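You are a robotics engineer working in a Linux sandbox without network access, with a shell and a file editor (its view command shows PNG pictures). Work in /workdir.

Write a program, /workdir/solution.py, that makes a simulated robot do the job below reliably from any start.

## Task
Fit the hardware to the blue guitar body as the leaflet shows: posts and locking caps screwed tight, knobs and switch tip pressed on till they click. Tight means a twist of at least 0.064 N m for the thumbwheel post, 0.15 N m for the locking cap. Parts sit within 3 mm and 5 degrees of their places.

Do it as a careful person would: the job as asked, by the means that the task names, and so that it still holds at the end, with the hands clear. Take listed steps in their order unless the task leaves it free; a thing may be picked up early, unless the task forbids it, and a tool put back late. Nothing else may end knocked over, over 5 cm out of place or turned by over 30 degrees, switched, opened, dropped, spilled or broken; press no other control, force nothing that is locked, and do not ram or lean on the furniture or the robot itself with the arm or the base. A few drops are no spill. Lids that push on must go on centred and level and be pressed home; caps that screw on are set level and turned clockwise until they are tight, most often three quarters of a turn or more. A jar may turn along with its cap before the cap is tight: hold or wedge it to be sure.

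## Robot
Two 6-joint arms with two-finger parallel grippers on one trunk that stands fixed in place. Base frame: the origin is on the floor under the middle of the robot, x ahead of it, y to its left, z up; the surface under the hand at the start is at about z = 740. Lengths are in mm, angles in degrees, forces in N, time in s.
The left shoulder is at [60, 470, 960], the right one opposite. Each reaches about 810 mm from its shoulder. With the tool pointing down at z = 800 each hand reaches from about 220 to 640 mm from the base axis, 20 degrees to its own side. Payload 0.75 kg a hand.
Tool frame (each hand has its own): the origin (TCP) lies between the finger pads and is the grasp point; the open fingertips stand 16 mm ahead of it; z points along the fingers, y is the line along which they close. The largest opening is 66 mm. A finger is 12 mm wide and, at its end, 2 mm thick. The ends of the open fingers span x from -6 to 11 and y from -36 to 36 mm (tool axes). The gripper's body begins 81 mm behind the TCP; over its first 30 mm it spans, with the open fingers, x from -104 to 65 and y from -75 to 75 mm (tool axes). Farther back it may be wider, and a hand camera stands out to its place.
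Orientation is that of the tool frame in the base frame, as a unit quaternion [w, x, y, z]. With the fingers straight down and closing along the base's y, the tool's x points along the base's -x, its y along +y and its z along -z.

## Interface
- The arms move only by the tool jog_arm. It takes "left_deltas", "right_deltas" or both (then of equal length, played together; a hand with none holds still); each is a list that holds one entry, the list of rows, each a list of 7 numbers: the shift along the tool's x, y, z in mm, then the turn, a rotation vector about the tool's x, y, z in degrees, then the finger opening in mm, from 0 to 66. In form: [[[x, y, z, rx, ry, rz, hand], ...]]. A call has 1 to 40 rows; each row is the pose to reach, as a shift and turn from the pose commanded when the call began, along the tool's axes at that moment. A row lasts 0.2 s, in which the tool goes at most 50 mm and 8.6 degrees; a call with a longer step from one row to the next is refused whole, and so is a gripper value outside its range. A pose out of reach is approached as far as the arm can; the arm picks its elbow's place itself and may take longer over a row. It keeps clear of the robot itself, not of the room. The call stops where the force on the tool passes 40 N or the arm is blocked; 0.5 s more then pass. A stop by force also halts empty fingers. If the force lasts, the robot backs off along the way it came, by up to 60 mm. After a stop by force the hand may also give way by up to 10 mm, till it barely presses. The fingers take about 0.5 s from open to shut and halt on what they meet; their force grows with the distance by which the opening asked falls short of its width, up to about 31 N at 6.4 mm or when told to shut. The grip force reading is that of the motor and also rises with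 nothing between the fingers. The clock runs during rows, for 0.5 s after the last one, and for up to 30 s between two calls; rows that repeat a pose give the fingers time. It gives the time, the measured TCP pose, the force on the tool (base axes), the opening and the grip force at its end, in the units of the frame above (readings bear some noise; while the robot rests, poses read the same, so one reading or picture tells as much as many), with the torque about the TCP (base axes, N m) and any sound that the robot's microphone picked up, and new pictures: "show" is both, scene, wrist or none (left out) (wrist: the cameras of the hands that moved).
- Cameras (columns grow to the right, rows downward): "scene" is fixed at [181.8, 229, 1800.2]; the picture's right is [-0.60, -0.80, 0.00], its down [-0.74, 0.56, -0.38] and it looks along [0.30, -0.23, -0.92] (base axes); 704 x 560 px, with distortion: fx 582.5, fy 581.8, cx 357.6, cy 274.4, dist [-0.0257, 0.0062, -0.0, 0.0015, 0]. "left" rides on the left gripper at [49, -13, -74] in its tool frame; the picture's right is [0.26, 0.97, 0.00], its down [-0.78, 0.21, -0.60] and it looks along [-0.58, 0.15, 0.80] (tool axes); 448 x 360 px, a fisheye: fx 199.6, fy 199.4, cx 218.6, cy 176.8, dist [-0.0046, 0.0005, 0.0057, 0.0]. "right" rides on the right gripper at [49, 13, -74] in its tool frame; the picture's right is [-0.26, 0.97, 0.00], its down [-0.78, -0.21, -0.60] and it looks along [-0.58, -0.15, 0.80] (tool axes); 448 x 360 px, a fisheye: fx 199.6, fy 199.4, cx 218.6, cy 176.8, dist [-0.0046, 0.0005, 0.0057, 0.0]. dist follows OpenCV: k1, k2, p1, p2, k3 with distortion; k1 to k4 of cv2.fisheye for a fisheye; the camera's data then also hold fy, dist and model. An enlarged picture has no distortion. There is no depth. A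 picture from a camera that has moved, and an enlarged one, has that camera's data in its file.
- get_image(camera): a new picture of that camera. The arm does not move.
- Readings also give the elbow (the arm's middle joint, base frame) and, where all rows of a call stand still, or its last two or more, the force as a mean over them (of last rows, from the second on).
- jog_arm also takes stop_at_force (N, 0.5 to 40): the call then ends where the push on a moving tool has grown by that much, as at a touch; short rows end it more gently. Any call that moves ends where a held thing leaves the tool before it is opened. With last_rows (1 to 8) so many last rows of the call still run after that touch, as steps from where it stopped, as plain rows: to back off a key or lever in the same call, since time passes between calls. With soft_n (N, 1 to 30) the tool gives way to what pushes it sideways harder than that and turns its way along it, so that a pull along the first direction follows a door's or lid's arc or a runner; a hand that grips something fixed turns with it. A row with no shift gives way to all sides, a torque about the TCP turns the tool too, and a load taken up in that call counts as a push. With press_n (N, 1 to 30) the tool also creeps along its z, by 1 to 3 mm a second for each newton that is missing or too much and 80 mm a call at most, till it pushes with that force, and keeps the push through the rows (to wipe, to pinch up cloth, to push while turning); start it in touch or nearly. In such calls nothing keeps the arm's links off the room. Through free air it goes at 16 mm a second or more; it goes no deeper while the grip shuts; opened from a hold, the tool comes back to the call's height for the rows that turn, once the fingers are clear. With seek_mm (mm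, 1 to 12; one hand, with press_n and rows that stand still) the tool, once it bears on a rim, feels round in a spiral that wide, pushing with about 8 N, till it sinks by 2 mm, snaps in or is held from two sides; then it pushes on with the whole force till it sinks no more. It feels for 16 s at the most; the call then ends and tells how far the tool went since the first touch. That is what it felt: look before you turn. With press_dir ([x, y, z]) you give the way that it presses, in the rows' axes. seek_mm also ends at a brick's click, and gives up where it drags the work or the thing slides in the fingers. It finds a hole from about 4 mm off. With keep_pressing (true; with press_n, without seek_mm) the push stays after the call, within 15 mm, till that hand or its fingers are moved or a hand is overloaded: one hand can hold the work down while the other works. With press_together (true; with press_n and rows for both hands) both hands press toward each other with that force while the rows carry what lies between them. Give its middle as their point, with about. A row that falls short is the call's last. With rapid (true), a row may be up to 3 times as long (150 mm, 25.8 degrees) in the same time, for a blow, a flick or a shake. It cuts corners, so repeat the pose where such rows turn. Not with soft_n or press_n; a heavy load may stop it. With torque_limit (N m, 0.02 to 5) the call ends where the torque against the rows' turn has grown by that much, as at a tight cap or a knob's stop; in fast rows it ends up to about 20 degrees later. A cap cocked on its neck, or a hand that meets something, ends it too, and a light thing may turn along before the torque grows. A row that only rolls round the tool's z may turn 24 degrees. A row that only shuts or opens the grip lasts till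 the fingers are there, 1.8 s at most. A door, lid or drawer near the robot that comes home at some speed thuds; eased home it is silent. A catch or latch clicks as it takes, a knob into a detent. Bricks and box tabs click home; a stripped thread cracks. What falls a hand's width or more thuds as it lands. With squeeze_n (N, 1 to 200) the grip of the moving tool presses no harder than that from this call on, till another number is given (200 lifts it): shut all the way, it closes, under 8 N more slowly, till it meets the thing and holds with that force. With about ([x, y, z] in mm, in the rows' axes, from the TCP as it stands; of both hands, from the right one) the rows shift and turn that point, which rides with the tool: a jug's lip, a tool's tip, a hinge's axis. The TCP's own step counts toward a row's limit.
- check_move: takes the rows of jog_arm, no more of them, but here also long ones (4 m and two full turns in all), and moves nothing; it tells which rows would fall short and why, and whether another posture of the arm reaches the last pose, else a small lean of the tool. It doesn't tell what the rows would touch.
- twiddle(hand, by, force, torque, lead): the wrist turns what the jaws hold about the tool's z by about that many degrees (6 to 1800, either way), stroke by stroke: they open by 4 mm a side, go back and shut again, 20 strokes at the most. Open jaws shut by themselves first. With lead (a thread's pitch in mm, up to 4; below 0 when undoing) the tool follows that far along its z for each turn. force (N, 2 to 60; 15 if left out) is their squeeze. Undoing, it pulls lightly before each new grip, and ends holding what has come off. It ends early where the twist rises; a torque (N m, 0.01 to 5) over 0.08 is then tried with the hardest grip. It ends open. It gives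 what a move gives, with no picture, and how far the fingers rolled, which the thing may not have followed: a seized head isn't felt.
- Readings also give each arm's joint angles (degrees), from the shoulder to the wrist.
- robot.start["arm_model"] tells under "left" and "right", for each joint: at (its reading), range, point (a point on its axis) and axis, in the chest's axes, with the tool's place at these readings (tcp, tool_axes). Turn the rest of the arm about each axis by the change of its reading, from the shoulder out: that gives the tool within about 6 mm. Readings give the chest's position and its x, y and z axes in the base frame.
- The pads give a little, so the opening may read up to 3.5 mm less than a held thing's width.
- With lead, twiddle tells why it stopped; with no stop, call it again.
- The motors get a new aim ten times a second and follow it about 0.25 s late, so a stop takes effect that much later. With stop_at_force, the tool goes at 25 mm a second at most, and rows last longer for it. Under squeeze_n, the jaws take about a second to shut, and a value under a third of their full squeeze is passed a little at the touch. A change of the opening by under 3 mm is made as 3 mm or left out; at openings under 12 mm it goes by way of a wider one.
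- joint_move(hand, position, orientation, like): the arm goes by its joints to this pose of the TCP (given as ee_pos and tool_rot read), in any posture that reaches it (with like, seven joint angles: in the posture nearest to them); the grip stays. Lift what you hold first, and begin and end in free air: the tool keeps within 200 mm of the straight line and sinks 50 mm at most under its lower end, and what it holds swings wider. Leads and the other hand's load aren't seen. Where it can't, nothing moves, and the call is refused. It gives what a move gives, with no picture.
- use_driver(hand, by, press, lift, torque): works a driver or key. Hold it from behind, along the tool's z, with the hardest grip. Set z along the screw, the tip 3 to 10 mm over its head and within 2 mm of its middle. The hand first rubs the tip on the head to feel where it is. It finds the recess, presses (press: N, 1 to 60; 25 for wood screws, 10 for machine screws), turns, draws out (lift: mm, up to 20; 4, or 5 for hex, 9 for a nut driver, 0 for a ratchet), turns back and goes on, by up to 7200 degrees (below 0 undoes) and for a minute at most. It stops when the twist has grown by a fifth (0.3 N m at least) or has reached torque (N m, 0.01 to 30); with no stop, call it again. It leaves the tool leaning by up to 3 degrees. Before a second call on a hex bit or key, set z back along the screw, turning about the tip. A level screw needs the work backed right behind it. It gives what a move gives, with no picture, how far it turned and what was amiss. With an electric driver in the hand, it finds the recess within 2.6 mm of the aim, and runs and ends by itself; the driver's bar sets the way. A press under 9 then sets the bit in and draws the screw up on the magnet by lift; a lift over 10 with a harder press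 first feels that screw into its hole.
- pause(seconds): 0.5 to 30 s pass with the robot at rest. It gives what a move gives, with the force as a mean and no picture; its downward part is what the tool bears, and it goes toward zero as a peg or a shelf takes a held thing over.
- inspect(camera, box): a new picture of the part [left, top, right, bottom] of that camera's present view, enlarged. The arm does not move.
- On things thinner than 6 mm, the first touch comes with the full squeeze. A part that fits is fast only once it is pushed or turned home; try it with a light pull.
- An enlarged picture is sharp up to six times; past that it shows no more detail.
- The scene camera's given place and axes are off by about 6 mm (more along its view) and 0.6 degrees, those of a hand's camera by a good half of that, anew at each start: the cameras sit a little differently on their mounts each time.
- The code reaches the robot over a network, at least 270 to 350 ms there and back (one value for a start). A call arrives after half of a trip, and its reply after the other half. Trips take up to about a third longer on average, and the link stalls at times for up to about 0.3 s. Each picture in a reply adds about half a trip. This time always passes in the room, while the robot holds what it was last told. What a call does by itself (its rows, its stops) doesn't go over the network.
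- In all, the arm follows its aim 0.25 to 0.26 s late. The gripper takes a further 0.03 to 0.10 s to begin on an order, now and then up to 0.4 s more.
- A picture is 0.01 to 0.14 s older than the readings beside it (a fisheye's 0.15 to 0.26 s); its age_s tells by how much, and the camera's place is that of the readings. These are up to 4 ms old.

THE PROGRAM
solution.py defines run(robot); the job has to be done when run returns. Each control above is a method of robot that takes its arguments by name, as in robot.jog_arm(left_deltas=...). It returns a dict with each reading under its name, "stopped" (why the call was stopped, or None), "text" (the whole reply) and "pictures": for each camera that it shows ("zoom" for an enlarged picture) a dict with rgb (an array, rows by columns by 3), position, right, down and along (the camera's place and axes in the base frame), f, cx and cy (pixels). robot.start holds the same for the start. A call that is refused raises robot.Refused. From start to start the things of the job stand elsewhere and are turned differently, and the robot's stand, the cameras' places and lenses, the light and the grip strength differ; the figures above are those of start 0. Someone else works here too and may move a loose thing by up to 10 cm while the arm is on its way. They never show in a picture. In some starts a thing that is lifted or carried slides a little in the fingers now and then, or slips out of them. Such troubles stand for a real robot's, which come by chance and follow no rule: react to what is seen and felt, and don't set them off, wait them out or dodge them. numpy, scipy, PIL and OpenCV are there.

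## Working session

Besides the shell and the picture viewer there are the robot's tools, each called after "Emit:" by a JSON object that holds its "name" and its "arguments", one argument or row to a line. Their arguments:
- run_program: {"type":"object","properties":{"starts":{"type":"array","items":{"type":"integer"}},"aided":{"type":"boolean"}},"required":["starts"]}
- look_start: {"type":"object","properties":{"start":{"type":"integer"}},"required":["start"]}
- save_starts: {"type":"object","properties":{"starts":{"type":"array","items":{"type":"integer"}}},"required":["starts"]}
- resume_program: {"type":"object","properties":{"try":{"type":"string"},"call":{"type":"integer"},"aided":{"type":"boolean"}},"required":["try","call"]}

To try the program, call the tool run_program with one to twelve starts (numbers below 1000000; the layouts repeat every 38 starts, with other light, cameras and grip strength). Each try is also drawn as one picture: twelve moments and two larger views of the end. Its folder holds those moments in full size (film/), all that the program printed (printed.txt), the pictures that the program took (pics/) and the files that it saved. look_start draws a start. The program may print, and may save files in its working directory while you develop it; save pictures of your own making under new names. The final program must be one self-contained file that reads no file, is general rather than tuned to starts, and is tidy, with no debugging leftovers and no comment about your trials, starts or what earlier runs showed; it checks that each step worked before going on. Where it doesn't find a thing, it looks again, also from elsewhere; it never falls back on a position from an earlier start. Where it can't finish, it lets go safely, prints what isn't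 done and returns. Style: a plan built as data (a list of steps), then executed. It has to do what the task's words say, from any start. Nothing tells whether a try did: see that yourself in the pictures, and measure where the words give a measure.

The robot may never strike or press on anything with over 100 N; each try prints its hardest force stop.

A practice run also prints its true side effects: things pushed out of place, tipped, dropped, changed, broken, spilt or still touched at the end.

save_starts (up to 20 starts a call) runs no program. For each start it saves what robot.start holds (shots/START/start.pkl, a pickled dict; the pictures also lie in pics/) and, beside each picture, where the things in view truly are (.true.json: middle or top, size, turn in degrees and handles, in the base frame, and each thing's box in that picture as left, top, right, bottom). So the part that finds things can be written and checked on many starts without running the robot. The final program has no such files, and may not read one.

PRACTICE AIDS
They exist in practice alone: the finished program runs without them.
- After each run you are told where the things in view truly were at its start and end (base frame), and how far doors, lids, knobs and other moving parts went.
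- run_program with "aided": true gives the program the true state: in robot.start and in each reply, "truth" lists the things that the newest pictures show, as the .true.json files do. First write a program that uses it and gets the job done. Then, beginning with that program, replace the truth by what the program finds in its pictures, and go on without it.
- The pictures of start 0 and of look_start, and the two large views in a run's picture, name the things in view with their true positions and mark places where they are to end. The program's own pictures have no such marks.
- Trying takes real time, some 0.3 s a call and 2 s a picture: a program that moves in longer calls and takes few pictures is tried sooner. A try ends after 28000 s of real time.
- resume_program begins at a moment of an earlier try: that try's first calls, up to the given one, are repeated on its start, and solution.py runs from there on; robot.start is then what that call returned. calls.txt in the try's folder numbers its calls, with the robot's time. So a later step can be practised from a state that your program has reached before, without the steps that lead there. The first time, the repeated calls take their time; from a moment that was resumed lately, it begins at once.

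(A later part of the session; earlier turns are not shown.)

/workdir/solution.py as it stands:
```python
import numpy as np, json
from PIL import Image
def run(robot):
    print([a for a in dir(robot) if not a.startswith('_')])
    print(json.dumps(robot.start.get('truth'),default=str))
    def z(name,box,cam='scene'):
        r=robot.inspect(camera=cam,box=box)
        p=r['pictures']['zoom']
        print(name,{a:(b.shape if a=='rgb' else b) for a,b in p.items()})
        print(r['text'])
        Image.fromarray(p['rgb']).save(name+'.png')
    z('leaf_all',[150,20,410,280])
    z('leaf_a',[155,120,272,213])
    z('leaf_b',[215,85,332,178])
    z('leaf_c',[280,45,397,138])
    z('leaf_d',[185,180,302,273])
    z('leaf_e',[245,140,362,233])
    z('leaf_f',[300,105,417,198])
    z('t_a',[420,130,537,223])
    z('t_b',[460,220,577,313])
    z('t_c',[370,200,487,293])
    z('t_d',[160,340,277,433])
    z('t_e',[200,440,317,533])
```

```bash
mkdir -p /workdir/src /workdir/exp; cd /workdir; cat > src/kin.py <<'EOF'
import numpy as np
from scipy.spatial.transform import Rotation as Rot

def unit(v):
    v = np.asarray(v, float)
    return v / np.linalg.norm(v)

def rotv(v):
    return Rot.from_rotvec(np.asarray(v, float), degrees=True).as_matrix()

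def logr(R):
    return Rot.from_matrix(R).as_rotvec(degrees=True)

def pose(R=np.eye(3), p=(0, 0, 0)):
    T = np.eye(4); T[:3, :3] = R; T[:3, 3] = p
    return T

def inv(T):
    return pose(T[:3, :3].T, -T[:3, :3].T @ T[:3, 3])

def rx(a): return rotv([a, 0, 0])
def ry(a): return rotv([0, a, 0])
def rz(a): return rotv([0, 0, a])
DOWN = np.diag([-1., 1, -1])
SIDE = {'left': -1, 'right': 1}
def shoulder(h): return np.array([60., -470. * SIDE[h], 960.])

def fk(h, q):
    s = SIDE[h]
    R = rz(s * q[0]) @ ry(q[1])
    e = shoulder(h) + R @ [59.55, 0, 300]
    R = R @ ry(q[2])
    w = e + R @ [0, 0, 300]
    R = R @ rz(s * q[3]) @ ry(q[4]) @ rz(s * q[5])
    return pose(R, w + R @ [0, 0, 199.74])

def read_pose(r, h):
    w, x, y, z = r[h + '_tool_rot']
    return pose(Rot.from_quat([x, y, z, w]).as_matrix(), r[h + '_ee_pos'])

def read_q(r, h):
    return np.array(r[h + '_joint angles'])[[0, 1, 3, 4, 5, 6]]
EOF
python3 -c "
import sys; sys.path.insert(0,'src')
from kin import *
import pickle
np.set_printoptions(precision=3,suppress=True,linewidth=200)
for i in range(4):
    s=pickle.load(open(f'shots/{i}/start.pkl','rb'))
    for h in SIDE:
        q=np.array(s['arm_model'][h]['at'])[[0,1,3,4,5,6]]
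        T=fk(h,q); M=read_pose(s,h)
        p=s['pictures'][h]; C=pose(np.array([p['right'],p['down'],p['along']]).T,p['position'])
        print(h,T[:3,3]-M[:3,3],logr(T[:3,:3].T@M[:3,:3]),(inv(T)@C)[:3,3],logr((inv(T)@C)[:3,:3]))
"
cat > exp/e1.py <<'EOF'
import pickle, time, os, sys
def run(robot):
    print(os.getcwd(), os.path.exists('/workdir/src/kin.py'), os.cpu_count())
    log=[]
    def call(name,**k):
        t=time.time()
        r=getattr(robot,name)(**k)
        log.append((name,k,r,time.time()-t))
        return r
    cur={'r':robot.start}
    def go(h,T,grip=66,**k):
        M=read_pose(cur['r'],h)
        D=inv(M)@T
        v=logr(D[:3,:3]); p=D[:3,3]
        n=int(max(1,np.ceil(max(np.linalg.norm(p)/35,np.linalg.norm(v)/7))))
        rows=[[*(p*i/n),*(v*i/n),grip] for i in range(1,n+1)]
        r=call('jog_arm',**{h+'_deltas':[[[float(a) for a in x] for x in rows]]},**k)
        cur['r']=r
        return r
    r=go('left',pose(DOWN@rz(40),[330,450,1000]))
    print(r['text'])
    r=go('right',pose(DOWN@rz(-40),[330,-480,1000]),show='both')
    print(r['text'])
    for box in [[250,200,480,420],[260,270,377,363],[300,320,417,413],[370,200,487,293],[340,250,457,343],[460,200,577,293]]:
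        call('inspect',camera='scene',box=box)
    r=go('left',pose(DOWN@rz(40),[450,150,920]),show='wrist')
    r=go('left',pose(DOWN@rz(40),[450,150,920]),show='wrist')
    # small steps
    for ax in range(3):
        for st in [0.5]*10+[-0.5]*14+[0.5]*4:
            row=[0,0,0,0,0,0,66]; row[ax]=st
            r=call('jog_arm',left_deltas=[[row]])
    for i in range(3): r=call('pause',seconds=1.0)
    print(r['text'])
    r=call('check_move',left_deltas=[[[-200,0,0,0,0,0,66]]])
    print(r['text'])
    pickle.dump(log,open('log.pkl','wb'))
EOF
cat src/kin.py exp/e1.py > solution.py
```

```text
left [-0.108  0.113  0.049] [-0.048 -0.12  -0.014] [ 48.601 -12.895 -73.569] [-31.209 -23.99   72.321]
right [-0.187  0.062  0.164] [ 0.032 -0.098 -0.007] [ 49.28   12.483 -73.607] [-25.727 -33.399 100.767]
left [ 0.046 -0.254  0.117] [-0.028 -0.11  -0.003] [ 48.321 -13.246 -73.391] [-31.217 -24.102  72.459]
right [-0.018 -0.129 -0.039] [-0.009 -0.039 -0.012] [ 49.895  12.566 -73.54 ] [-25.744 -33.481 100.907]
left [-0.109  0.156  0.033] [ 0.041 -0.022  0.026] [ 48.459 -12.546 -73.355] [-31.142 -24.007  72.37 ]
right [-0.128  0.144 -0.014] [-0.021 -0.029  0.017] [ 47.743  12.142 -73.626] [-25.701 -33.42  100.823]
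left [-0.113  0.063  0.053] [ 0.029 -0.115 -0.007] [ 48.244 -12.588 -73.456] [-31.17  -24.01   72.265]
right [ 0.074  0.121 -0.027] [-0.017 -0.105  0.03 ] [ 48.219  11.482 -73.61 ] [-25.699 -33.419 100.715]
```

Emit:
{"name": "run_program", "arguments": {
  "starts": [0]
}}

```text
start 0: the program ran to its end; ended at 107 s after 98 calls; force stops 0; side effects: none; picture: runs/003_start0/film.png
truly, at the start (base frame, mm): black humbucker pickup middle [640.0, 252.0, 758.0], turned -79.0 degrees; pickup ring middle [423.0, 391.0, 752.0], turned 22.0 degrees; cream humbucker pickup middle [637.0, 371.0, 753.0], turned 5.0 degrees; pickup ring middle [402.0, 255.0, 752.0], turned 150.0 degrees; guitar bridge middle [526.0, -266.0, 755.0], turned 77.0 degrees; brass saddle middle [282.0, 307.0, 756.0], turned 144.0 degrees; brass saddle middle [358.0, 346.0, 756.0], turned 12.0 degrees; brass saddle middle [487.0, 353.0, 756.0], turned -94.0 degrees; brass saddle middle [511.0, 242.0, 756.0], turned -165.0 degrees; brass saddle middle [565.0, 346.0, 756.0], turned -38.0 degrees; brass saddle middle [489.0, 276.0, 756.0], turned 59.0 degrees; tailpiece middle [537.0, -325.0, 755.0], turned -70.0 degrees; thumbwheel post middle [640.0, -327.0, 751.0], turned -69.0 degrees; locking cap middle [610.0, -375.0, 755.0], turned 99.0 degrees; thumbwheel post middle [317.0, -303.0, 760.0], turned 66.0 degrees; locking cap middle [513.0, -434.0, 755.0], turned 47.0 degrees
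truly, at the end (base frame, mm): black humbucker pickup middle [640.0, 252.0, 758.0], turned -79.0 degrees; pickup ring middle [423.0, 391.0, 752.0], turned 22.0 degrees; cream humbucker pickup middle [637.0, 371.0, 753.0], turned 5.0 degrees; pickup ring middle [402.0, 255.0, 752.0], turned 150.0 degrees; guitar bridge middle [526.0, -266.0, 755.0], turned 77.0 degrees; brass saddle middle [282.0, 307.0, 756.0], turned 144.0 degrees; brass saddle middle [358.0, 346.0, 756.0], turned 12.0 degrees; brass saddle middle [487.0, 353.0, 756.0], turned -94.0 degrees; brass saddle middle [511.0, 242.0, 756.0], turned -165.0 degrees; brass saddle middle [565.0, 346.0, 756.0], turned -38.0 degrees; brass saddle middle [489.0, 276.0, 756.0], turned 59.0 degrees; tailpiece middle [537.0, -325.0, 755.0], turned -70.0 degrees; thumbwheel post middle [640.0, -327.0, 751.0], turned -69.0 degrees; locking cap middle [610.0, -375.0, 755.0], turned 99.0 degrees; thumbwheel post middle [317.0, -303.0, 760.0], turned 66.0 degrees; locking cap middle [513.0, -434.0, 755.0], turned 47.0 degrees
/workdir/runs/003_start0 True 2
time: 2.9
left_ee_pos: [331.7, 449.2, 998.0]
left_tool_rot: [0.003, 0.341, 0.94, -0.008]
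left_ft_force: [3.2, -1.0, 1.0]
left_ft_torque: [0.06, -0.11, 0.0]
left_grip_width: 66.0
left_finger_force: 0.1
left_joint angles: [3.6, -14.9, 0.0, 117.9, 1.0, 77.0, -36.4]
left_elbow: [40.0, 470.9, 1265.0]
right_ee_pos: [313.7, -162.8, 1103.0]
right_tool_rot: [-0.004, -0.002, 1.0, -0.005]
right_ft_force: [-0.3, -1.9, -0.5]
right_ft_torque: [0.08, -0.1, -0.02]
right_grip_width: 66.0
right_finger_force: 0.1
right_joint angles: [50.5, 9.2, 0.0, 70.0, 0.0, 101.6, 50.2]
right_elbow: [128.2, -388.2, 1246.9]
left joints allow a turn about the tool's z of: [130.0, -210.0]
chest position: [0.0, -0.1, 960.1]
chest axes: [[1.0, 0.0, 0.0], [0.0, 1.0, 0.0], [0.0, 0.0, 1.0]]
time: 5.7
left_ee_pos: [331.0, 449.4, 997.6]
left_tool_rot: [0.002, 0.341, 0.94, -0.009]
left_ft_force: [2.7, -0.1, 1.0]
left_ft_torque: [0.06, -0.1, 0.01]
left_grip_width: 66.0
left_finger_force: 0.1
left_joint angles: [3.6, -15.0, 0.0, 118.1, 1.1, 77.0, -36.5]
left_elbow: [40.0, 470.9, 1265.0]
right_ee_pos: [329.6, -478.0, 1000.7]
right_tool_rot: [-0.001, -0.34, 0.94, 0.004]
right_ft_force: [3.3, -0.5, 0.9]
right_ft_torque: [0.02, 0.11, 0.01]
right_grip_width: 66.0
right_finger_force: 0.1
right_joint angles: [-2.1, -15.4, 0.0, 117.9, 0.4, 77.8, -42.0]
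right_elbow: [37.9, -468.8, 1264.8]
right joints allow a turn about the tool's z of: [210.0, -130.0]
chest position: [0.0, -0.1, 960.1]
chest axes: [[1.0, 0.0, 0.0], [0.0, 1.0, 0.0], [0.0, 0.0, 1.0]]
time: 106.2
left_ee_pos: [451.7, 149.1, 917.3]
left_tool_rot: [-0.004, 0.342, 0.94, 0.003]
left_ft_force: [-0.6, 1.0, -0.2]
left_mean force: [-0.69, 0.66, -0.09]
left_ft_torque: [0.02, 0.02, -0.02]
left_grip_width: 66.0
left_finger_force: 0.1
left_joint angles: [39.4, 33.3, 0.0, 68.4, -0.2, 78.8, -0.5]
left_elbow: [226.0, 334.0, 1178.0]
right_ee_pos: [328.3, -478.9, 999.3]
right_tool_rot: [0.0, -0.34, 0.94, 0.005]
right_ft_force: [0.7, 0.6, 0.2]
right_mean force: [0.1, -0.14, 0.13]
right_ft_torque: [0.03, -0.02, -0.04]
right_grip_width: 66.0
right_finger_force: 0.1
right_joint angles: [-2.3, -15.6, 0.0, 118.3, 0.5, 77.6, -42.2]
right_elbow: [37.0, -468.9, 1264.9]
chest position: [0.0, -0.1, 960.1]
chest axes: [[1.0, 0.0, 0.0], [0.0, 1.0, 0.0], [0.0, 0.0, 1.0]]
left hand would fall short: row 1 (row 1: the arm is stretched; short by 124.0 mm and 0.0 degrees; no clear posture reaches the last pose from here)
```

```bash
cd /workdir; python3 -c "
import sys; sys.path.insert(0,'src')
from kin import *
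import pickle
np.set_printoptions(precision=2,suppress=True,linewidth=200)
log=pickle.load(open('runs/003_start0/log.pkl','rb'))
print(sum(l[3] for l in log))
for n,k,r,t in log:
    if 'left_ee_pos' in r:
        d=k.get('left_deltas',[[[0]*7]])[0][-1][:3]
        print(n[:3],round(t,2),r['time'],np.array(d),r['left_ee_pos'],read_q(r,'left'),r['left_ft_force'])
    else: print(n,round(t,2))
"; ls runs/003_start0/pics
```

```text
140.38217067718506
jog 3.29 2.9 [ 18.03 383.37 -19.9 ] [331.7, 449.2, 998.0] [  3.6 -14.9 117.9   1.   77.  -36.4] [3.2, -1.0, 1.0]
jog 4.58 5.7 [0 0 0] [331.0, 449.4, 997.6] [  3.6 -15.  118.1   1.1  77.  -36.5] [2.7, -0.1, 1.0]
inspect 1.79
inspect 1.49
inspect 1.4
inspect 1.43
inspect 1.4
inspect 1.43
jog 2.93 11.9 [-282.49 -152.22   82.78] [445.8, 152.6, 918.8] [39.6 31.7 70.9 -0.4 77.8 -0.5] [-3.8, 3.9, -0.8]
jog 2.03 13.0 [-4.88  0.74 -1.23] [449.9, 148.5, 920.0] [39.6 32.7 68.9 -0.2 78.6 -0.5] [-2.9, 1.2, 0.2]
jog 0.97 14.3 [0.5 0.  0. ] [450.4, 148.6, 920.0] [39.5 32.7 68.9 -0.2 78.5 -0.5] [-1.4, 1.2, 0.2]
jog 0.98 15.4 [0.5 0.  0. ] [450.6, 148.2, 920.1] [39.5 32.7 68.9 -0.1 78.4 -0.5] [-1.2, 0.5, -0.1]
jog 0.86 16.4 [0.5 0.  0. ] [450.5, 148.3, 920.0] [39.5 32.7 68.9 -0.2 78.5 -0.5] [0.1, -0.6, 1.0]
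jog 0.9 17.5 [0.5 0.  0. ] [450.5, 148.4, 919.9] [39.5 32.8 68.9 -0.2 78.5 -0.5] [0.9, 0.4, 0.3]
jog 1.7 18.6 [0.5 0.  0. ] [450.1, 148.9, 918.8] [39.5 32.8 69.1 -0.2 78.4 -0.5] [3.1, -1.8, 2.0]
jog 0.72 19.6 [0.5 0.  0. ] [450.0, 149.0, 918.6] [39.5 32.8 69.1 -0.2 78.4 -0.5] [3.1, -1.9, 1.6]
jog 0.78 20.6 [0.5 0.  0. ] [449.4, 149.5, 917.1] [39.5 32.7 69.4 -0.2 78.3 -0.5] [2.7, -2.7, 1.6]
jog 0.79 21.7 [0.5 0.  0. ] [449.3, 149.6, 916.9] [39.5 32.7 69.4 -0.2 78.3 -0.5] [2.8, -3.3, 0.5]
jog 0.82 22.7 [0.5 0.  0. ] [448.3, 150.5, 915.7] [39.5 32.7 69.8 -0.2 78.2 -0.5] [4.2, -3.5, 0.5]
jog 1.44 23.7 [0.5 0.  0. ] [448.2, 150.6, 915.7] [39.5 32.7 69.8 -0.2 78.2 -0.5] [3.4, -3.1, 0.5]
jog 0.74 24.8 [-0.5  0.   0. ] [448.2, 150.7, 915.6] [39.5 32.7 69.8 -0.2 78.2 -0.5] [3.4, -2.6, -0.1]
jog 0.7 25.8 [-0.5  0.   0. ] [448.1, 150.7, 915.6] [39.5 32.7 69.8 -0.2 78.2 -0.5] [1.3, -1.1, -0.2]
jog 0.74 26.9 [-0.5  0.   0. ] [448.1, 150.8, 915.6] [39.5 32.7 69.9 -0.2 78.2 -0.5] [2.0, -2.4, 0.5]
jog 0.72 27.9 [-0.5  0.   0. ] [448.2, 150.8, 915.7] [39.5 32.7 69.9 -0.2 78.2 -0.5] [-0.6, -0.1, -0.6]
jog 1.82 28.9 [-0.5  0.   0. ] [448.4, 150.7, 916.1] [39.5 32.7 69.8 -0.2 78.2 -0.5] [-3.6, 3.0, -1.4]
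jog 1.08 30.1 [-0.5  0.   0. ] [448.4, 150.6, 916.4] [39.5 32.7 69.7 -0.2 78.2 -0.5] [-3.5, 2.5, -2.1]
jog 1.07 31.2 [-0.5  0.   0. ] [449.0, 150.4, 917.0] [39.5 32.7 69.5 -0.2 78.4 -0.5] [-3.9, 3.2, -0.9]
jog 0.95 32.2 [-0.5  0.   0. ] [449.2, 150.2, 917.4] [39.5 32.7 69.4 -0.2 78.4 -0.5] [-3.7, 2.5, -1.9]
jog 1.16 33.3 [-0.5  0.   0. ] [449.6, 149.8, 918.1] [39.5 32.7 69.3 -0.2 78.4 -0.5] [-3.6, 3.4, -0.8]
jog 1.42 34.3 [-0.5  0.   0. ] [450.3, 149.3, 919.6] [39.5 32.7 69.  -0.2 78.6 -0.5] [-4.7, 3.6, -0.9]
jog 0.75 35.4 [-0.5  0.   0. ] [450.8, 148.9, 920.1] [39.5 32.8 68.8 -0.2 78.6 -0.5] [-4.1, 3.2, -1.3]
jog 0.91 36.4 [-0.5  0.   0. ] [451.5, 148.2, 920.3] [39.5 33.  68.5 -0.2 78.8 -0.5] [-3.6, 4.7, -1.6]
jog 0.96 37.4 [-0.5  0.   0. ] [451.7, 148.1, 920.4] [39.5 33.  68.4 -0.2 78.8 -0.5] [-5.6, 3.8, -0.9]
jog 1.05 38.4 [-0.5  0.   0. ] [452.4, 147.9, 920.2] [39.5 33.2 68.  -0.2 79.  -0.5] [-5.2, 4.2, -0.4]
jog 1.39 39.4 [0.5 0.  0. ] [452.6, 147.8, 920.3] [39.5 33.2 68.  -0.2 79.  -0.5] [-5.2, 3.7, -1.1]
jog 0.8 40.5 [0.5 0.  0. ] [452.6, 147.8, 920.3] [39.5 33.3 68.  -0.2 79.  -0.5] [-2.6, 1.9, -0.3]
jog 0.92 41.5 [0.5 0.  0. ] [452.7, 147.7, 920.3] [39.5 33.3 67.9 -0.2 79.  -0.5] [-0.9, 1.8, 0.1]
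jog 1.12 42.5 [0.5 0.  0. ] [452.6, 147.8, 920.2] [39.5 33.3 67.9 -0.2 79.  -0.5] [0.9, -0.8, 1.7]
jog 1.08 43.5 [0.  0.5 0. ] [452.6, 147.8, 920.1] [39.5 33.3 68.  -0.2 79.  -0.5] [1.1, -1.2, 1.2]
jog 2.18 44.5 [0.  0.5 0. ] [452.6, 147.9, 919.9] [39.5 33.3 68.  -0.2 78.9 -0.5] [0.9, -1.4, -0.1]
jog 1.22 45.6 [0.  0.5 0. ] [453.0, 148.1, 919.8] [39.4 33.3 68.  -0.2 78.9 -0.5] [0.9, -1.3, 0.9]
jog 1.1 46.6 [0.  0.5 0. ] [453.3, 148.5, 919.6] [39.3 33.3 68.  -0.2 78.9 -0.6] [2.0, -2.3, 2.0]
jog 1.42 47.6 [0.  0.5 0. ] [453.7, 149.0, 919.4] [39.3 33.3 68.1 -0.2 78.8 -0.7] [0.3, -1.6, 0.5]
jog 1.46 48.7 [0.  0.5 0. ] [454.0, 149.5, 919.3] [39.2 33.3 68.1 -0.2 78.8 -0.7] [0.7, -0.9, 0.7]
jog 2.32 49.7 [0.  0.5 0. ] [454.1, 149.8, 919.2] [39.2 33.3 68.1 -0.2 78.8 -0.7] [0.3, -0.5, 0.4]
jog 1.33 50.8 [0.  0.5 0. ] [454.4, 150.4, 919.0] [39.1 33.3 68.1 -0.2 78.8 -0.8] [0.6, -1.0, 0.9]
jog 1.23 51.8 [0.  0.5 0. ] [454.3, 150.5, 918.9] [39.1 33.3 68.1 -0.2 78.8 -0.8] [0.5, -1.0, 0.3]
jog 1.28 52.8 [0.  0.5 0. ] [454.9, 151.3, 918.8] [39.  33.3 68.2 -0.2 78.8 -0.9] [1.2, -0.5, 1.6]
jog 1.45 53.9 [ 0.  -0.5  0. ] [454.9, 151.4, 918.7] [39.  33.3 68.2 -0.2 78.8 -0.9] [1.6, -0.8, 0.4]
jog 2.21 55.0 [ 0.  -0.5  0. ] [454.9, 151.5, 918.6] [39.  33.3 68.2 -0.2 78.8 -0.9] [2.2, -1.3, 0.7]
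jog 0.89 56.0 [ 0.  -0.5  0. ] [454.8, 151.5, 918.5] [39.  33.3 68.2 -0.2 78.8 -0.9] [0.7, -1.7, 0.5]
jog 1.15 57.1 [ 0.  -0.5  0. ] [454.8, 151.6, 918.4] [39.  33.3 68.3 -0.2 78.8 -0.9] [1.8, -1.1, 0.6]
jog 1.28 58.1 [ 0.  -0.5  0. ] [454.7, 151.3, 918.3] [39.  33.3 68.3 -0.2 78.8 -0.9] [1.1, -1.1, 1.5]
jog 1.36 59.2 [ 0.  -0.5  0. ] [454.6, 151.3, 918.3] [39.  33.3 68.3 -0.2 78.8 -0.9] [-0.4, 0.4, 0.3]
jog 2.05 60.3 [ 0.  -0.5  0. ] [454.6, 151.2, 918.2] [39.  33.3 68.3 -0.2 78.8 -0.9] [-1.9, 0.5, -0.7]
jog 1.09 61.3 [ 0.  -0.5  0. ] [453.7, 150.3, 918.3] [39.1 33.3 68.3 -0.2 78.7 -0.8] [1.0, -1.5, 1.1]
jog 1.09 62.3 [ 0.  -0.5  0. ] [453.5, 150.1, 918.2] [39.2 33.3 68.3 -0.2 78.7 -0.8] [2.5, -1.3, 0.1]
jog 1.32 63.4 [ 0.  -0.5  0. ] [453.3, 150.0, 918.1] [39.2 33.3 68.3 -0.2 78.7 -0.8] [1.2, -0.7, 0.7]
jog 1.28 64.4 [ 0.  -0.5  0. ] [453.2, 150.0, 918.0] [39.2 33.3 68.3 -0.2 78.7 -0.8] [1.2, -0.3, -0.3]
jog 2.03 65.4 [ 0.  -0.5  0. ] [452.2, 148.8, 917.9] [39.4 33.3 68.4 -0.2 78.7 -0.6] [1.9, -1.5, 0.4]
jog 1.29 66.5 [ 0.  -0.5  0. ] [452.1, 148.8, 917.8] [39.4 33.3 68.4 -0.2 78.7 -0.6] [1.4, -1.0, -0.7]
jog 1.21 67.5 [ 0.  -0.5  0. ] [451.8, 148.6, 917.8] [39.4 33.3 68.4 -0.2 78.7 -0.6] [1.5, -1.6, 0.2]
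jog 1.22 68.5 [0.  0.5 0. ] [451.7, 148.6, 917.7] [39.4 33.3 68.4 -0.2 78.7 -0.5] [1.8, -0.6, 0.3]
jog 1.42 69.5 [0.  0.5 0. ] [451.7, 148.6, 917.7] [39.4 33.3 68.4 -0.2 78.7 -0.5] [-1.0, 1.9, -0.2]
jog 2.89 70.6 [0.  0.5 0. ] [451.7, 148.5, 917.7] [39.4 33.3 68.4 -0.2 78.7 -0.5] [-1.0, 0.5, 0.4]
jog 1.48 71.6 [0.  0.5 0. ] [451.8, 148.5, 917.6] [39.5 33.3 68.4 -0.2 78.7 -0.5] [1.3, -1.7, 0.5]
jog 1.46 72.6 [0.  0.  0.5] [451.8, 148.5, 917.6] [39.4 33.3 68.4 -0.2 78.7 -0.5] [-0.5, 0.2, 0.6]
jog 1.41 73.6 [0.  0.  0.5] [451.8, 148.5, 917.6] [39.4 33.3 68.4 -0.2 78.7 -0.5] [-0.7, -0.4, 0.0]
jog 1.2 74.7 [0.  0.  0.5] [451.9, 148.5, 917.5] [39.4 33.3 68.4 -0.2 78.7 -0.5] [-0.2, 0.2, 1.2]
jog 3.13 75.7 [0.  0.  0.5] [452.2, 148.2, 917.5] [39.4 33.3 68.5 -0.2 78.5 -0.5] [0.7, -1.0, 1.3]
jog 1.76 76.8 [0.  0.  0.5] [452.2, 148.2, 917.4] [39.4 33.3 68.5 -0.2 78.5 -0.5] [-0.4, -0.7, 1.2]
jog 1.78 77.8 [0.  0.  0.5] [452.2, 148.2, 917.3] [39.4 33.3 68.5 -0.2 78.5 -0.5] [1.2, 0.0, 0.4]
jog 1.38 78.8 [0.  0.  0.5] [452.4, 147.9, 916.6] [39.4 33.3 68.6 -0.2 78.3 -0.5] [1.8, -1.7, 1.1]
jog 1.46 79.9 [0.  0.  0.5] [452.4, 148.0, 916.5] [39.4 33.3 68.6 -0.2 78.3 -0.5] [0.6, -0.5, 1.3]
jog 2.32 81.0 [0.  0.  0.5] [452.4, 148.0, 916.3] [39.4 33.3 68.6 -0.2 78.2 -0.5] [1.8, -0.7, 0.1]
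jog 1.05 82.0 [0.  0.  0.5] [452.4, 148.0, 916.1] [39.4 33.3 68.6 -0.2 78.2 -0.5] [1.1, -0.8, 1.6]
jog 1.27 83.0 [ 0.   0.  -0.5] [452.4, 148.0, 916.2] [39.4 33.3 68.7 -0.2 78.2 -0.5] [0.3, -0.6, 0.9]
jog 1.24 84.1 [ 0.   0.  -0.5] [452.3, 148.1, 916.0] [39.4 33.3 68.7 -0.2 78.2 -0.5] [0.4, -0.9, 1.0]
jog 1.32 85.1 [ 0.   0.  -0.5] [452.2, 148.1, 915.8] [39.4 33.3 68.7 -0.2 78.1 -0.5] [0.3, -0.7, 1.0]
jog 2.35 86.2 [ 0.   0.  -0.5] [452.2, 148.2, 915.7] [39.4 33.3 68.7 -0.2 78.1 -0.5] [1.2, -0.4, 0.9]
jog 1.26 87.2 [ 0.   0.  -0.5] [452.2, 148.3, 915.5] [39.4 33.3 68.7 -0.2 78.1 -0.5] [0.8, -1.2, 0.4]
jog 1.23 88.2 [ 0.   0.  -0.5] [451.9, 148.6, 915.5] [39.4 33.3 68.7 -0.2 78.3 -0.5] [-1.8, 1.7, 0.0]
jog 1.22 89.3 [ 0.   0.  -0.5] [451.7, 148.8, 915.6] [39.4 33.3 68.7 -0.2 78.4 -0.5] [-1.0, 1.9, -0.4]
jog 1.17 90.3 [ 0.   0.  -0.5] [451.7, 148.8, 915.7] [39.4 33.3 68.7 -0.2 78.4 -0.5] [-1.3, 0.6, -0.4]
jog 2.03 91.4 [ 0.   0.  -0.5] [451.5, 148.9, 915.7] [39.4 33.3 68.7 -0.2 78.5 -0.5] [-1.0, 0.9, -1.3]
jog 1.16 92.4 [ 0.   0.  -0.5] [451.6, 148.9, 915.8] [39.4 33.3 68.7 -0.2 78.5 -0.5] [-1.0, 0.8, -0.7]
jog 1.08 93.4 [ 0.   0.  -0.5] [451.6, 148.9, 915.9] [39.4 33.3 68.6 -0.2 78.6 -0.5] [-1.1, 0.5, -1.1]
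jog 1.2 94.5 [ 0.   0.  -0.5] [451.3, 149.1, 916.0] [39.4 33.3 68.6 -0.2 78.7 -0.5] [-1.3, 1.7, -0.7]
jog 1.28 95.5 [ 0.   0.  -0.5] [451.3, 149.1, 916.2] [39.4 33.3 68.6 -0.2 78.7 -0.5] [-0.3, 0.6, -1.4]
jog 2.14 96.5 [ 0.   0.  -0.5] [451.0, 149.3, 916.6] [39.4 33.3 68.6 -0.2 78.8 -0.5] [-2.5, 2.2, -1.8]
jog 1.15 97.6 [0.  0.  0.5] [451.1, 149.2, 916.8] [39.4 33.3 68.5 -0.2 78.8 -0.5] [-2.3, 0.7, -1.7]
jog 1.17 98.6 [0.  0.  0.5] [451.2, 149.2, 916.9] [39.4 33.3 68.5 -0.2 78.8 -0.5] [-2.4, 0.5, 0.0]
jog 1.05 99.7 [0.  0.  0.5] [451.3, 149.1, 917.1] [39.4 33.3 68.5 -0.2 78.8 -0.5] [-0.9, 1.8, -0.2]
jog 1.1 100.7 [0.  0.  0.5] [451.4, 149.3, 917.0] [39.4 33.3 68.5 -0.2 78.8 -0.5] [-1.2, 0.3, -0.1]
pau 2.84 102.5 [0 0 0] [451.5, 149.3, 917.1] [39.4 33.3 68.5 -0.2 78.8 -0.5] [-1.7, 0.3, -0.2]
pau 1.69 104.3 [0 0 0] [451.6, 149.2, 917.2] [39.4 33.3 68.4 -0.2 78.8 -0.5] [-0.6, 1.0, 0.1]
pau 1.68 106.2 [0 0 0] [451.7, 149.1, 917.3] [39.4 33.3 68.4 -0.2 78.8 -0.5] [-0.6, 1.0, -0.2]
check_move 1.42
000_left.json
000_left.png
000_right.json
000_right.png
000_scene.json
000_scene.png
002_right.json
002_right.png
002_scene.json
002_scene.png
003_zoom.json
003_zoom.png
004_zoom.json
004_zoom.png
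005_zoom.json
005_zoom.png
006_zoom.json
006_zoom.png
007_zoom.json
007_zoom.png
008_zoom.json
008_zoom.png
009_left.json
009_left.png
011_left.json
011_left.png
```

View /workdir/runs/003_start0/pics/003_zoom.png

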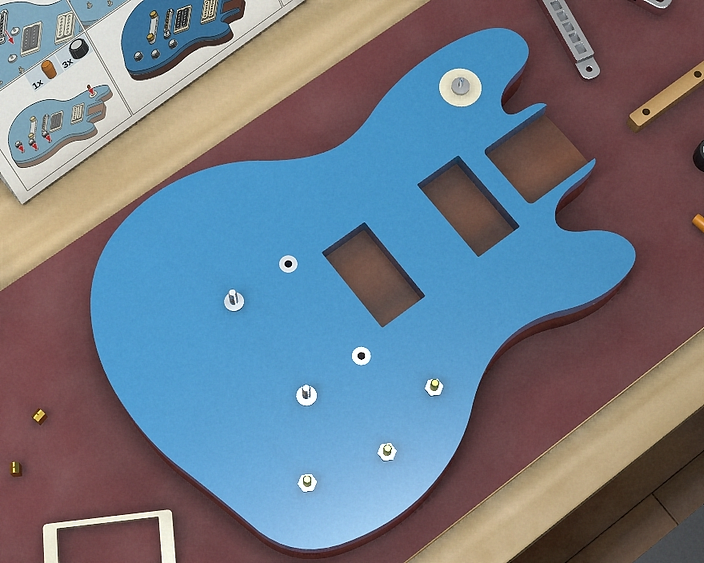

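View /workdir/runs/003_start0/pics/004_zoom.png

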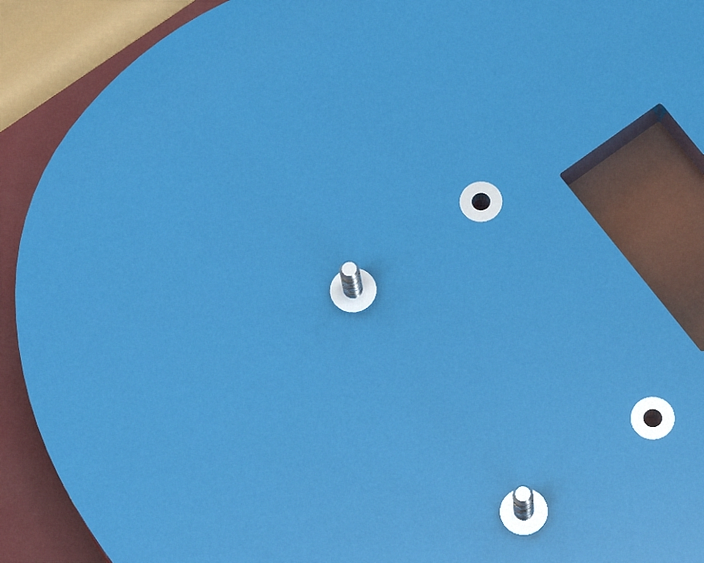

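View /workdir/runs/003_start0/pics/011_left.png

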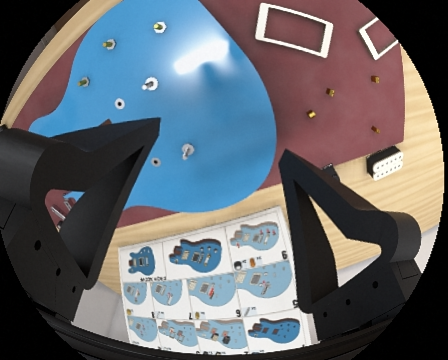

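```bash
cd /workdir; cat > src/cam0.py <<'EOF'
import cv2
class View:
    def __init__(s, p):
        s.rgb = p.get('rgb'); s.f = p['f']; s.fy = p.get('fy', p['f']); s.c = np.array([p['cx'], p['cy']])
        s.model = p.get('model'); s.dist = np.array(p.get('dist', [0]*5), float)
        R = np.array([p['right'], p['down'], p['along']]).T
        u, _, vt = np.linalg.svd(R)
        s.T = pose(u @ vt, p['position'])
    def pix(s, Pc):
        Pc = np.asarray(Pc, float)
        if s.model == 'fisheye':
            r = np.hypot(Pc[..., 0], Pc[..., 1]) + 1e-12
            t = np.arctan2(r, Pc[..., 2]); k = s.dist
            d = t * (1 + t**2 * (k[0] + t**2 * (k[1] + t**2 * (k[2] + t**2 * k[3]))))
            xy = Pc[..., :2] * (d / r)[..., None]
        else:
            xy = Pc[..., :2] / np.maximum(Pc[..., 2:], 1e-3)
            if s.model == 'radial':
                k1, k2, p1, p2, k3 = s.dist; x, y = xy[..., 0], xy[..., 1]; r2 = x*x + y*y
                g = 1 + r2 * (k1 + r2 * (k2 + r2 * k3))
                xy = np.stack([x*g + 2*p1*x*y + p2*(r2 + 2*x*x), y*g + p1*(r2 + 2*y*y) + 2*p2*x*y], -1)
        return xy * [s.f, s.fy] + s.c
    def project(s, P, T=None):
        T = s.T if T is None else T
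        return s.pix((np.asarray(P, float) - T[:3, 3]) @ T[:3, :3])
    def rayc(s, uv):
        xy = (np.asarray(uv, float) - s.c) / [s.f, s.fy]
        if s.model == 'fisheye':
            d = np.linalg.norm(xy, axis=-1) + 1e-12; t = d.copy(); k = s.dist
            for _ in range(8):
                t = d / (1 + t**2 * (k[0] + t**2 * (k[1] + t**2 * (k[2] + t**2 * k[3]))))
            return np.concatenate([xy * (np.sin(t) / d)[..., None], np.cos(t)[..., None]], -1)
        r = np.concatenate([xy, np.ones_like(xy[..., :1])], -1)
        if s.model == 'radial':
            for _ in range(8):
                r[..., :2] += (np.asarray(uv, float) - s.pix(r)) / [s.f, s.fy]
        return r / np.linalg.norm(r, axis=-1, keepdims=True)
    def ray(s, uv, T=None):
        T = s.T if T is None else T
        return s.rayc(uv) @ T[:3, :3].T
    def onz(s, uv, z, T=None):
        T = s.T if T is None else T
        d = s.ray(uv, T)
        return T[:3, 3] + d * ((z - T[2, 3]) / d[..., 2])[..., None]
EOF
cat > dev.py <<'EOF'
import sys, pickle, json, os, glob
from PIL import Image
exec(open('/workdir/src/kin.py').read()); exec(open('/workdir/src/cam0.py').read())
np.set_printoptions(precision=2,suppress=True,linewidth=200)
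def loadview(path):
    p=json.load(open(path+'.json')); p['rgb']=np.array(Image.open(path+'.png').convert('RGB')); return View(p)
def save(name,im): Image.fromarray(np.clip(im,0,255).astype(np.uint8)).save('/workdir/pics/'+name+'.png')
def tile(ims,n):
    h=max(i.shape[0] for i in ims); w=max(i.shape[1] for i in ims)
    W=np.zeros((h*((len(ims)+n-1)//n),w*n,3),np.uint8)
    for k,i in enumerate(ims):
        if i.ndim==2: i=np.dstack([i]*3)
        W[k//n*h:k//n*h+i.shape[0],k%n*w:k%n*w+i.shape[1]]=np.clip(i,0,255)
    return W
def ortho(v,z,x0,x1,y0,y1,s,T=None):
    X,Y=np.meshgrid(np.arange(x1,x0,-s),np.arange(y1,y0,-s),indexing='ij')
    uv=v.project(np.stack([X,Y,np.full_like(X,z,float)],-1),T).astype(np.float32)
    return cv2.remap(v.rgb,uv[...,0],uv[...,1],cv2.INTER_LINEAR)
EOF
python3 -c "
from dev import *
v=loadview('runs/003_start0/pics/003_zoom')
for n,uv in dict(b1=(288,264),b2=(361,356),s1=(234,301),s2=(306,395),k1=(434,387),k2=(387,452),k3=(307,483),sw=(460,88),c1=(373,275),c2=(468,206)).items():
    p=v.onz(uv,793); print(n,p,[round(np.linalg.norm((p-shoulder(h))[:2])) for h in SIDE])
ims=[]
for i in range(20):
    v=loadview(f'shots/{i}/pics/000_scene')
    im=ortho(v,750,200,800,-650,480,3.); cv2.putText(im,str(i),(5,20),0,0.7,(255,255,0),2); ims.append(im)
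save('o',tile(ims,4))
"
```

```text
b1 [486.22  39.08 793.  ] [606, 664]
b2 [400.35  38.95 793.  ] [549, 612]
s1 [487.    86.29 793.  ] [574, 701]
s2 [401.23  86.43 793.  ] [513, 653]
k1 [352.01  12.09 793.  ] [543, 564]
k2 [335.82  66.17 793.  ] [489, 603]
k3 [351.88 122.45 793.  ] [454, 660]
sw [ 520.97 -148.1   793.  ] [771, 562]
c1 [442.71  -4.49 793.  ] [610, 603]
c2 [442.91 -92.35 793.  ] [680, 538]
```

View /workdir/pics/o.png

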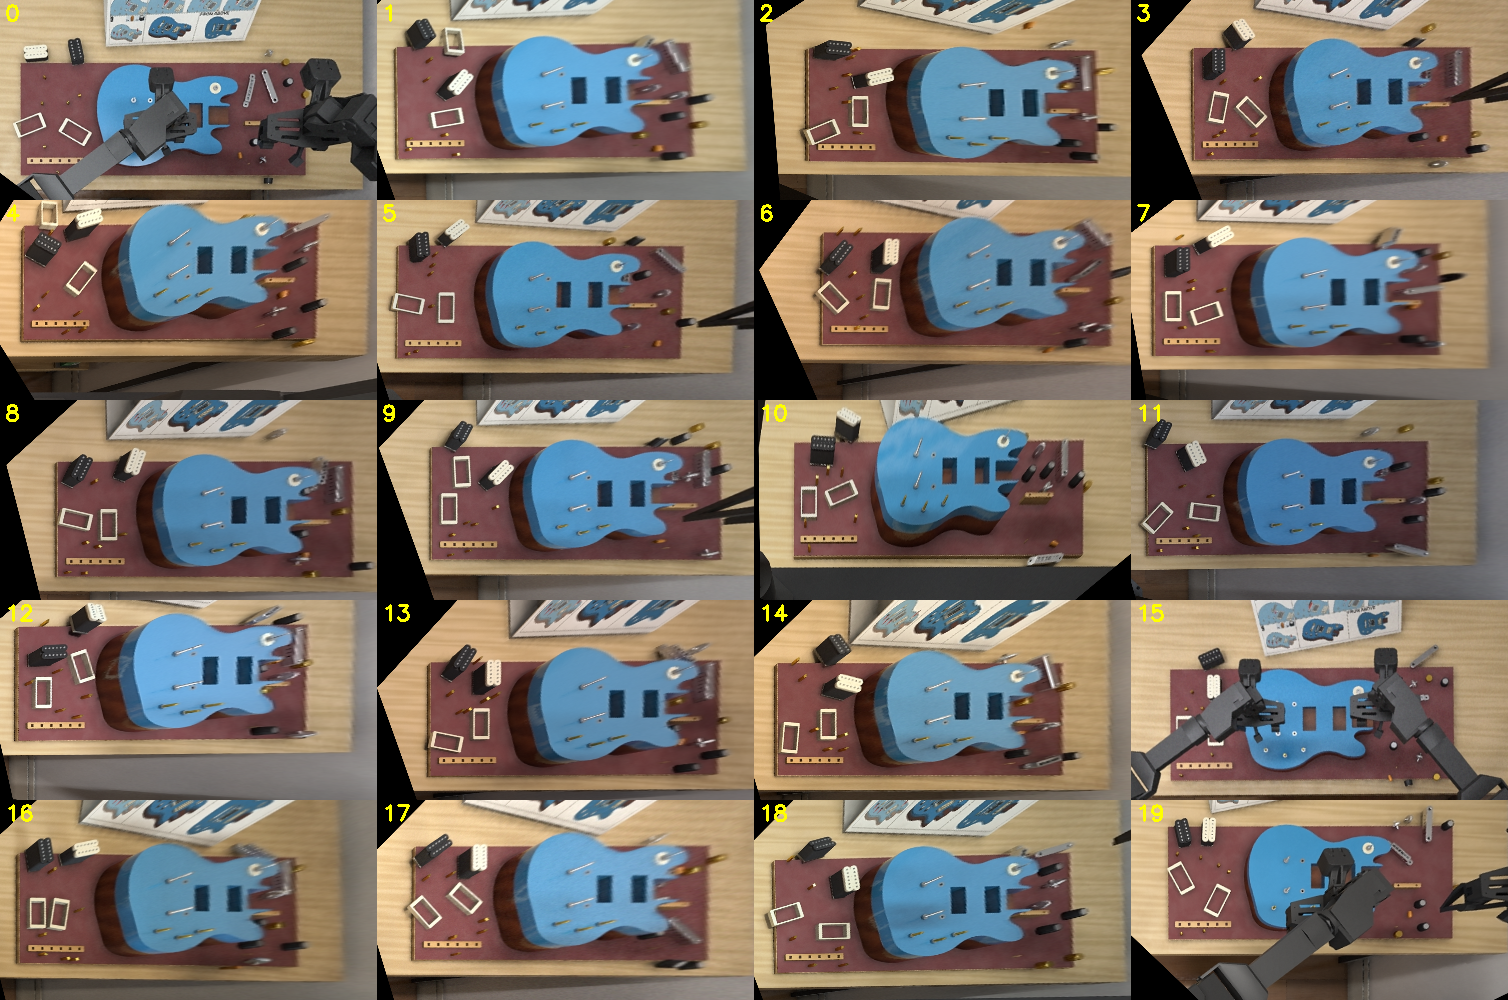

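```bash
cd /workdir; cat >> src/kin.py <<'EOF'

def ik(h, T):
    s = SIDE[h]
    w = T[:3, 3] - 199.74 * T[:3, 2] - shoulder(h)
    az = np.degrees(np.arctan2(w[1], w[0])); d = np.linalg.norm(w); a, b = 305.853, 300.
    if d > a + b - 1e-6: return None
    bend = np.degrees(np.arccos((d*d - a*a - b*b) / (2*a*b)))
    q1 = np.degrees(np.arccos(w[2] / d) - np.arccos((a*a + d*d - b*b) / (2*a*d))) - 11.227
    q2 = bend + 11.227
    M = (rz(az) @ ry(q1 + q2)).T @ T[:3, :3]
    q4 = np.degrees(np.arccos(np.clip(M[2, 2], -1, 1)))
    q3 = np.degrees(np.arctan2(M[1, 2], M[0, 2])); q5 = np.degrees(np.arctan2(M[2, 1], -M[2, 0]))
    return np.array([s*az, q1, q2, s*q3, q4, s*q5])

def tool(p, yaw, lean=0):
    """yaw: azimuth of the tool's -x; lean>0: camera side low (tool z tips towards yaw)"""
    return pose(rz(yaw) @ ry(-lean) @ DOWN, p)
def az(h, p):
    d = np.asarray(p, float) - shoulder(h); return np.degrees(np.arctan2(d[1], d[0]))
EOF
cat > exp/base.py <<'EOF'
import pickle, time, os, sys
class Rig:
    def __init__(s, robot):
        s.robot=robot; s.log=[]; s.r=robot.start; s.grip={'left':66,'right':66}
        s.cmd={h:read_pose(s.r,h) for h in SIDE}
        s.log.append(('start',{},s.r,0,dict(s.cmd),None)); s.tag=None
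    def call(s,name,**k):
        t=time.time()
        r=getattr(s.robot,name)(**k)
        if 'left_ee_pos' in r: s.r=r
        s.log.append((name,k,r,time.time()-t,dict(s.cmd),s.tag))
        return r
    def rows(s,paths,**k):
        n=max(len(p) for p in paths.values())
        for i0 in range(0,n,40):
            kw={}
            for h,P in paths.items():
                P=(P+[P[-1]]*(n-len(P)))[i0:i0+40]
                C=inv(s.cmd[h])
                kw[h+'_deltas']=[[[float(a) for a in [*(C@T)[:3,3],*logr((C@T)[:3,:3]),s.grip[h]]] for T in P]]
                s.cmd[h]=P[-1]
            r=s.call('jog_arm',**kw,**(k if i0+40>=n else {}))
            if r['stopped']: print('stopped',r['stopped'])
        return r
    def path(s,h,T,step=40,ang=7.5):
        q0=ik(h,s.cmd[h]); q1=ik(h,T)
        assert q1 is not None,('unreachable',h,T)
        for n in range(1,200):
            P=[fk(h,q0+(q1-q0)*i/n) for i in range(n+1)]
            if all(np.linalg.norm(a[:3,3]-b[:3,3])<step and np.linalg.norm(logr(a[:3,:3].T@b[:3,:3]))<ang for a,b in zip(P,P[1:])): break
        return P[1:]+[P[-1]]
    def go(s,show=None,**Ts):
        return s.rows({h:s.path(h,T) for h,T in Ts.items()},**({'show':show} if show else {}))
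    def zoom(s,cam,P,z):
        p=dict(s.robot.start['pictures'][cam]); v=View(p)
        if cam!='scene': v.T=read_pose(s.r,cam)@inv(read_pose(s.robot.start,cam))@v.T
        u=v.project(P); H,W=p['rgb'].shape[:2]; w,hh=W/z/2,H/z/2
        u=np.clip(u,[w,hh],[W-w,H-hh])
        return s.call('inspect',camera=cam,box=[int(round(a)) for a in [u[0]-w,u[1]-hh,u[0]+w,u[1]+hh]])
    def dump(s): pickle.dump(s.log,open('log.pkl','wb'))
EOF
cat > exp/e2.py <<'EOF'
def run(robot):
    g=Rig(robot)
    try: main(g)
    finally: g.dump()
def main(g):
    off={0:(0,0),1:(50,0),2:(50,-100)}
    tp=[t for t in g.robot.start['truth'] if t['name']=='guitar bridge'][0]['centre']
    st={526:0,636:1,587:2}[int(tp[0])]; o=np.array([*off[st],0.])
    rng=np.random.default_rng(st)
    park={'left':tool([330,450,1000],0),'right':tool([330,-450,1000],0)}
    for h in SIDE:
        other=[x for x in SIDE if x!=h][0]
        g.go(**{other:park[other]})
        n=0
        while n<16:
            p=o+[rng.uniform(300,480),rng.uniform(-100,200) if h=='left' else rng.uniform(-250,50),rng.uniform(860,920)]
            T=tool(p,az(h,p)+rng.uniform(-100,100),rng.uniform(-25,40))
            q=ik(h,T)
            if q is None or q[2]<35 or abs(q[3])>70 or q[4]<20: continue
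            C=T@[49,0,-74,1]; a=T[:3,:3]@[-.58,0,.8]; d=unit(o+[440,0,790]-C[:3])
            if a@d<0.75: continue
            n+=1; g.tag='cal'
            g.go(show='wrist',**{h:T})
        g.tag=None
        g.go(**{h:park[h]})
EOF
cat src/kin.py src/cam0.py exp/base.py exp/e2.py > solution.py; python3 -c "
from dev import *
q=np.array([30,20,60,20,50,-40.])
for h in SIDE: print(ik(h,fk(h,q)))
print(tool([0,0,0],0,30))"; (sleep 45; top -b -n1 | head -15) > /tmp/top.txt &
```

```text
[ 30.  20.  60.  20.  50. -40.]
[ 30.  20.  60.  20.  50. -40.]
[[-0.87  0.    0.5   0.  ]
 [ 0.    1.    0.    0.  ]
 [-0.5   0.   -0.87  0.  ]
 [ 0.    0.    0.    1.  ]]
```

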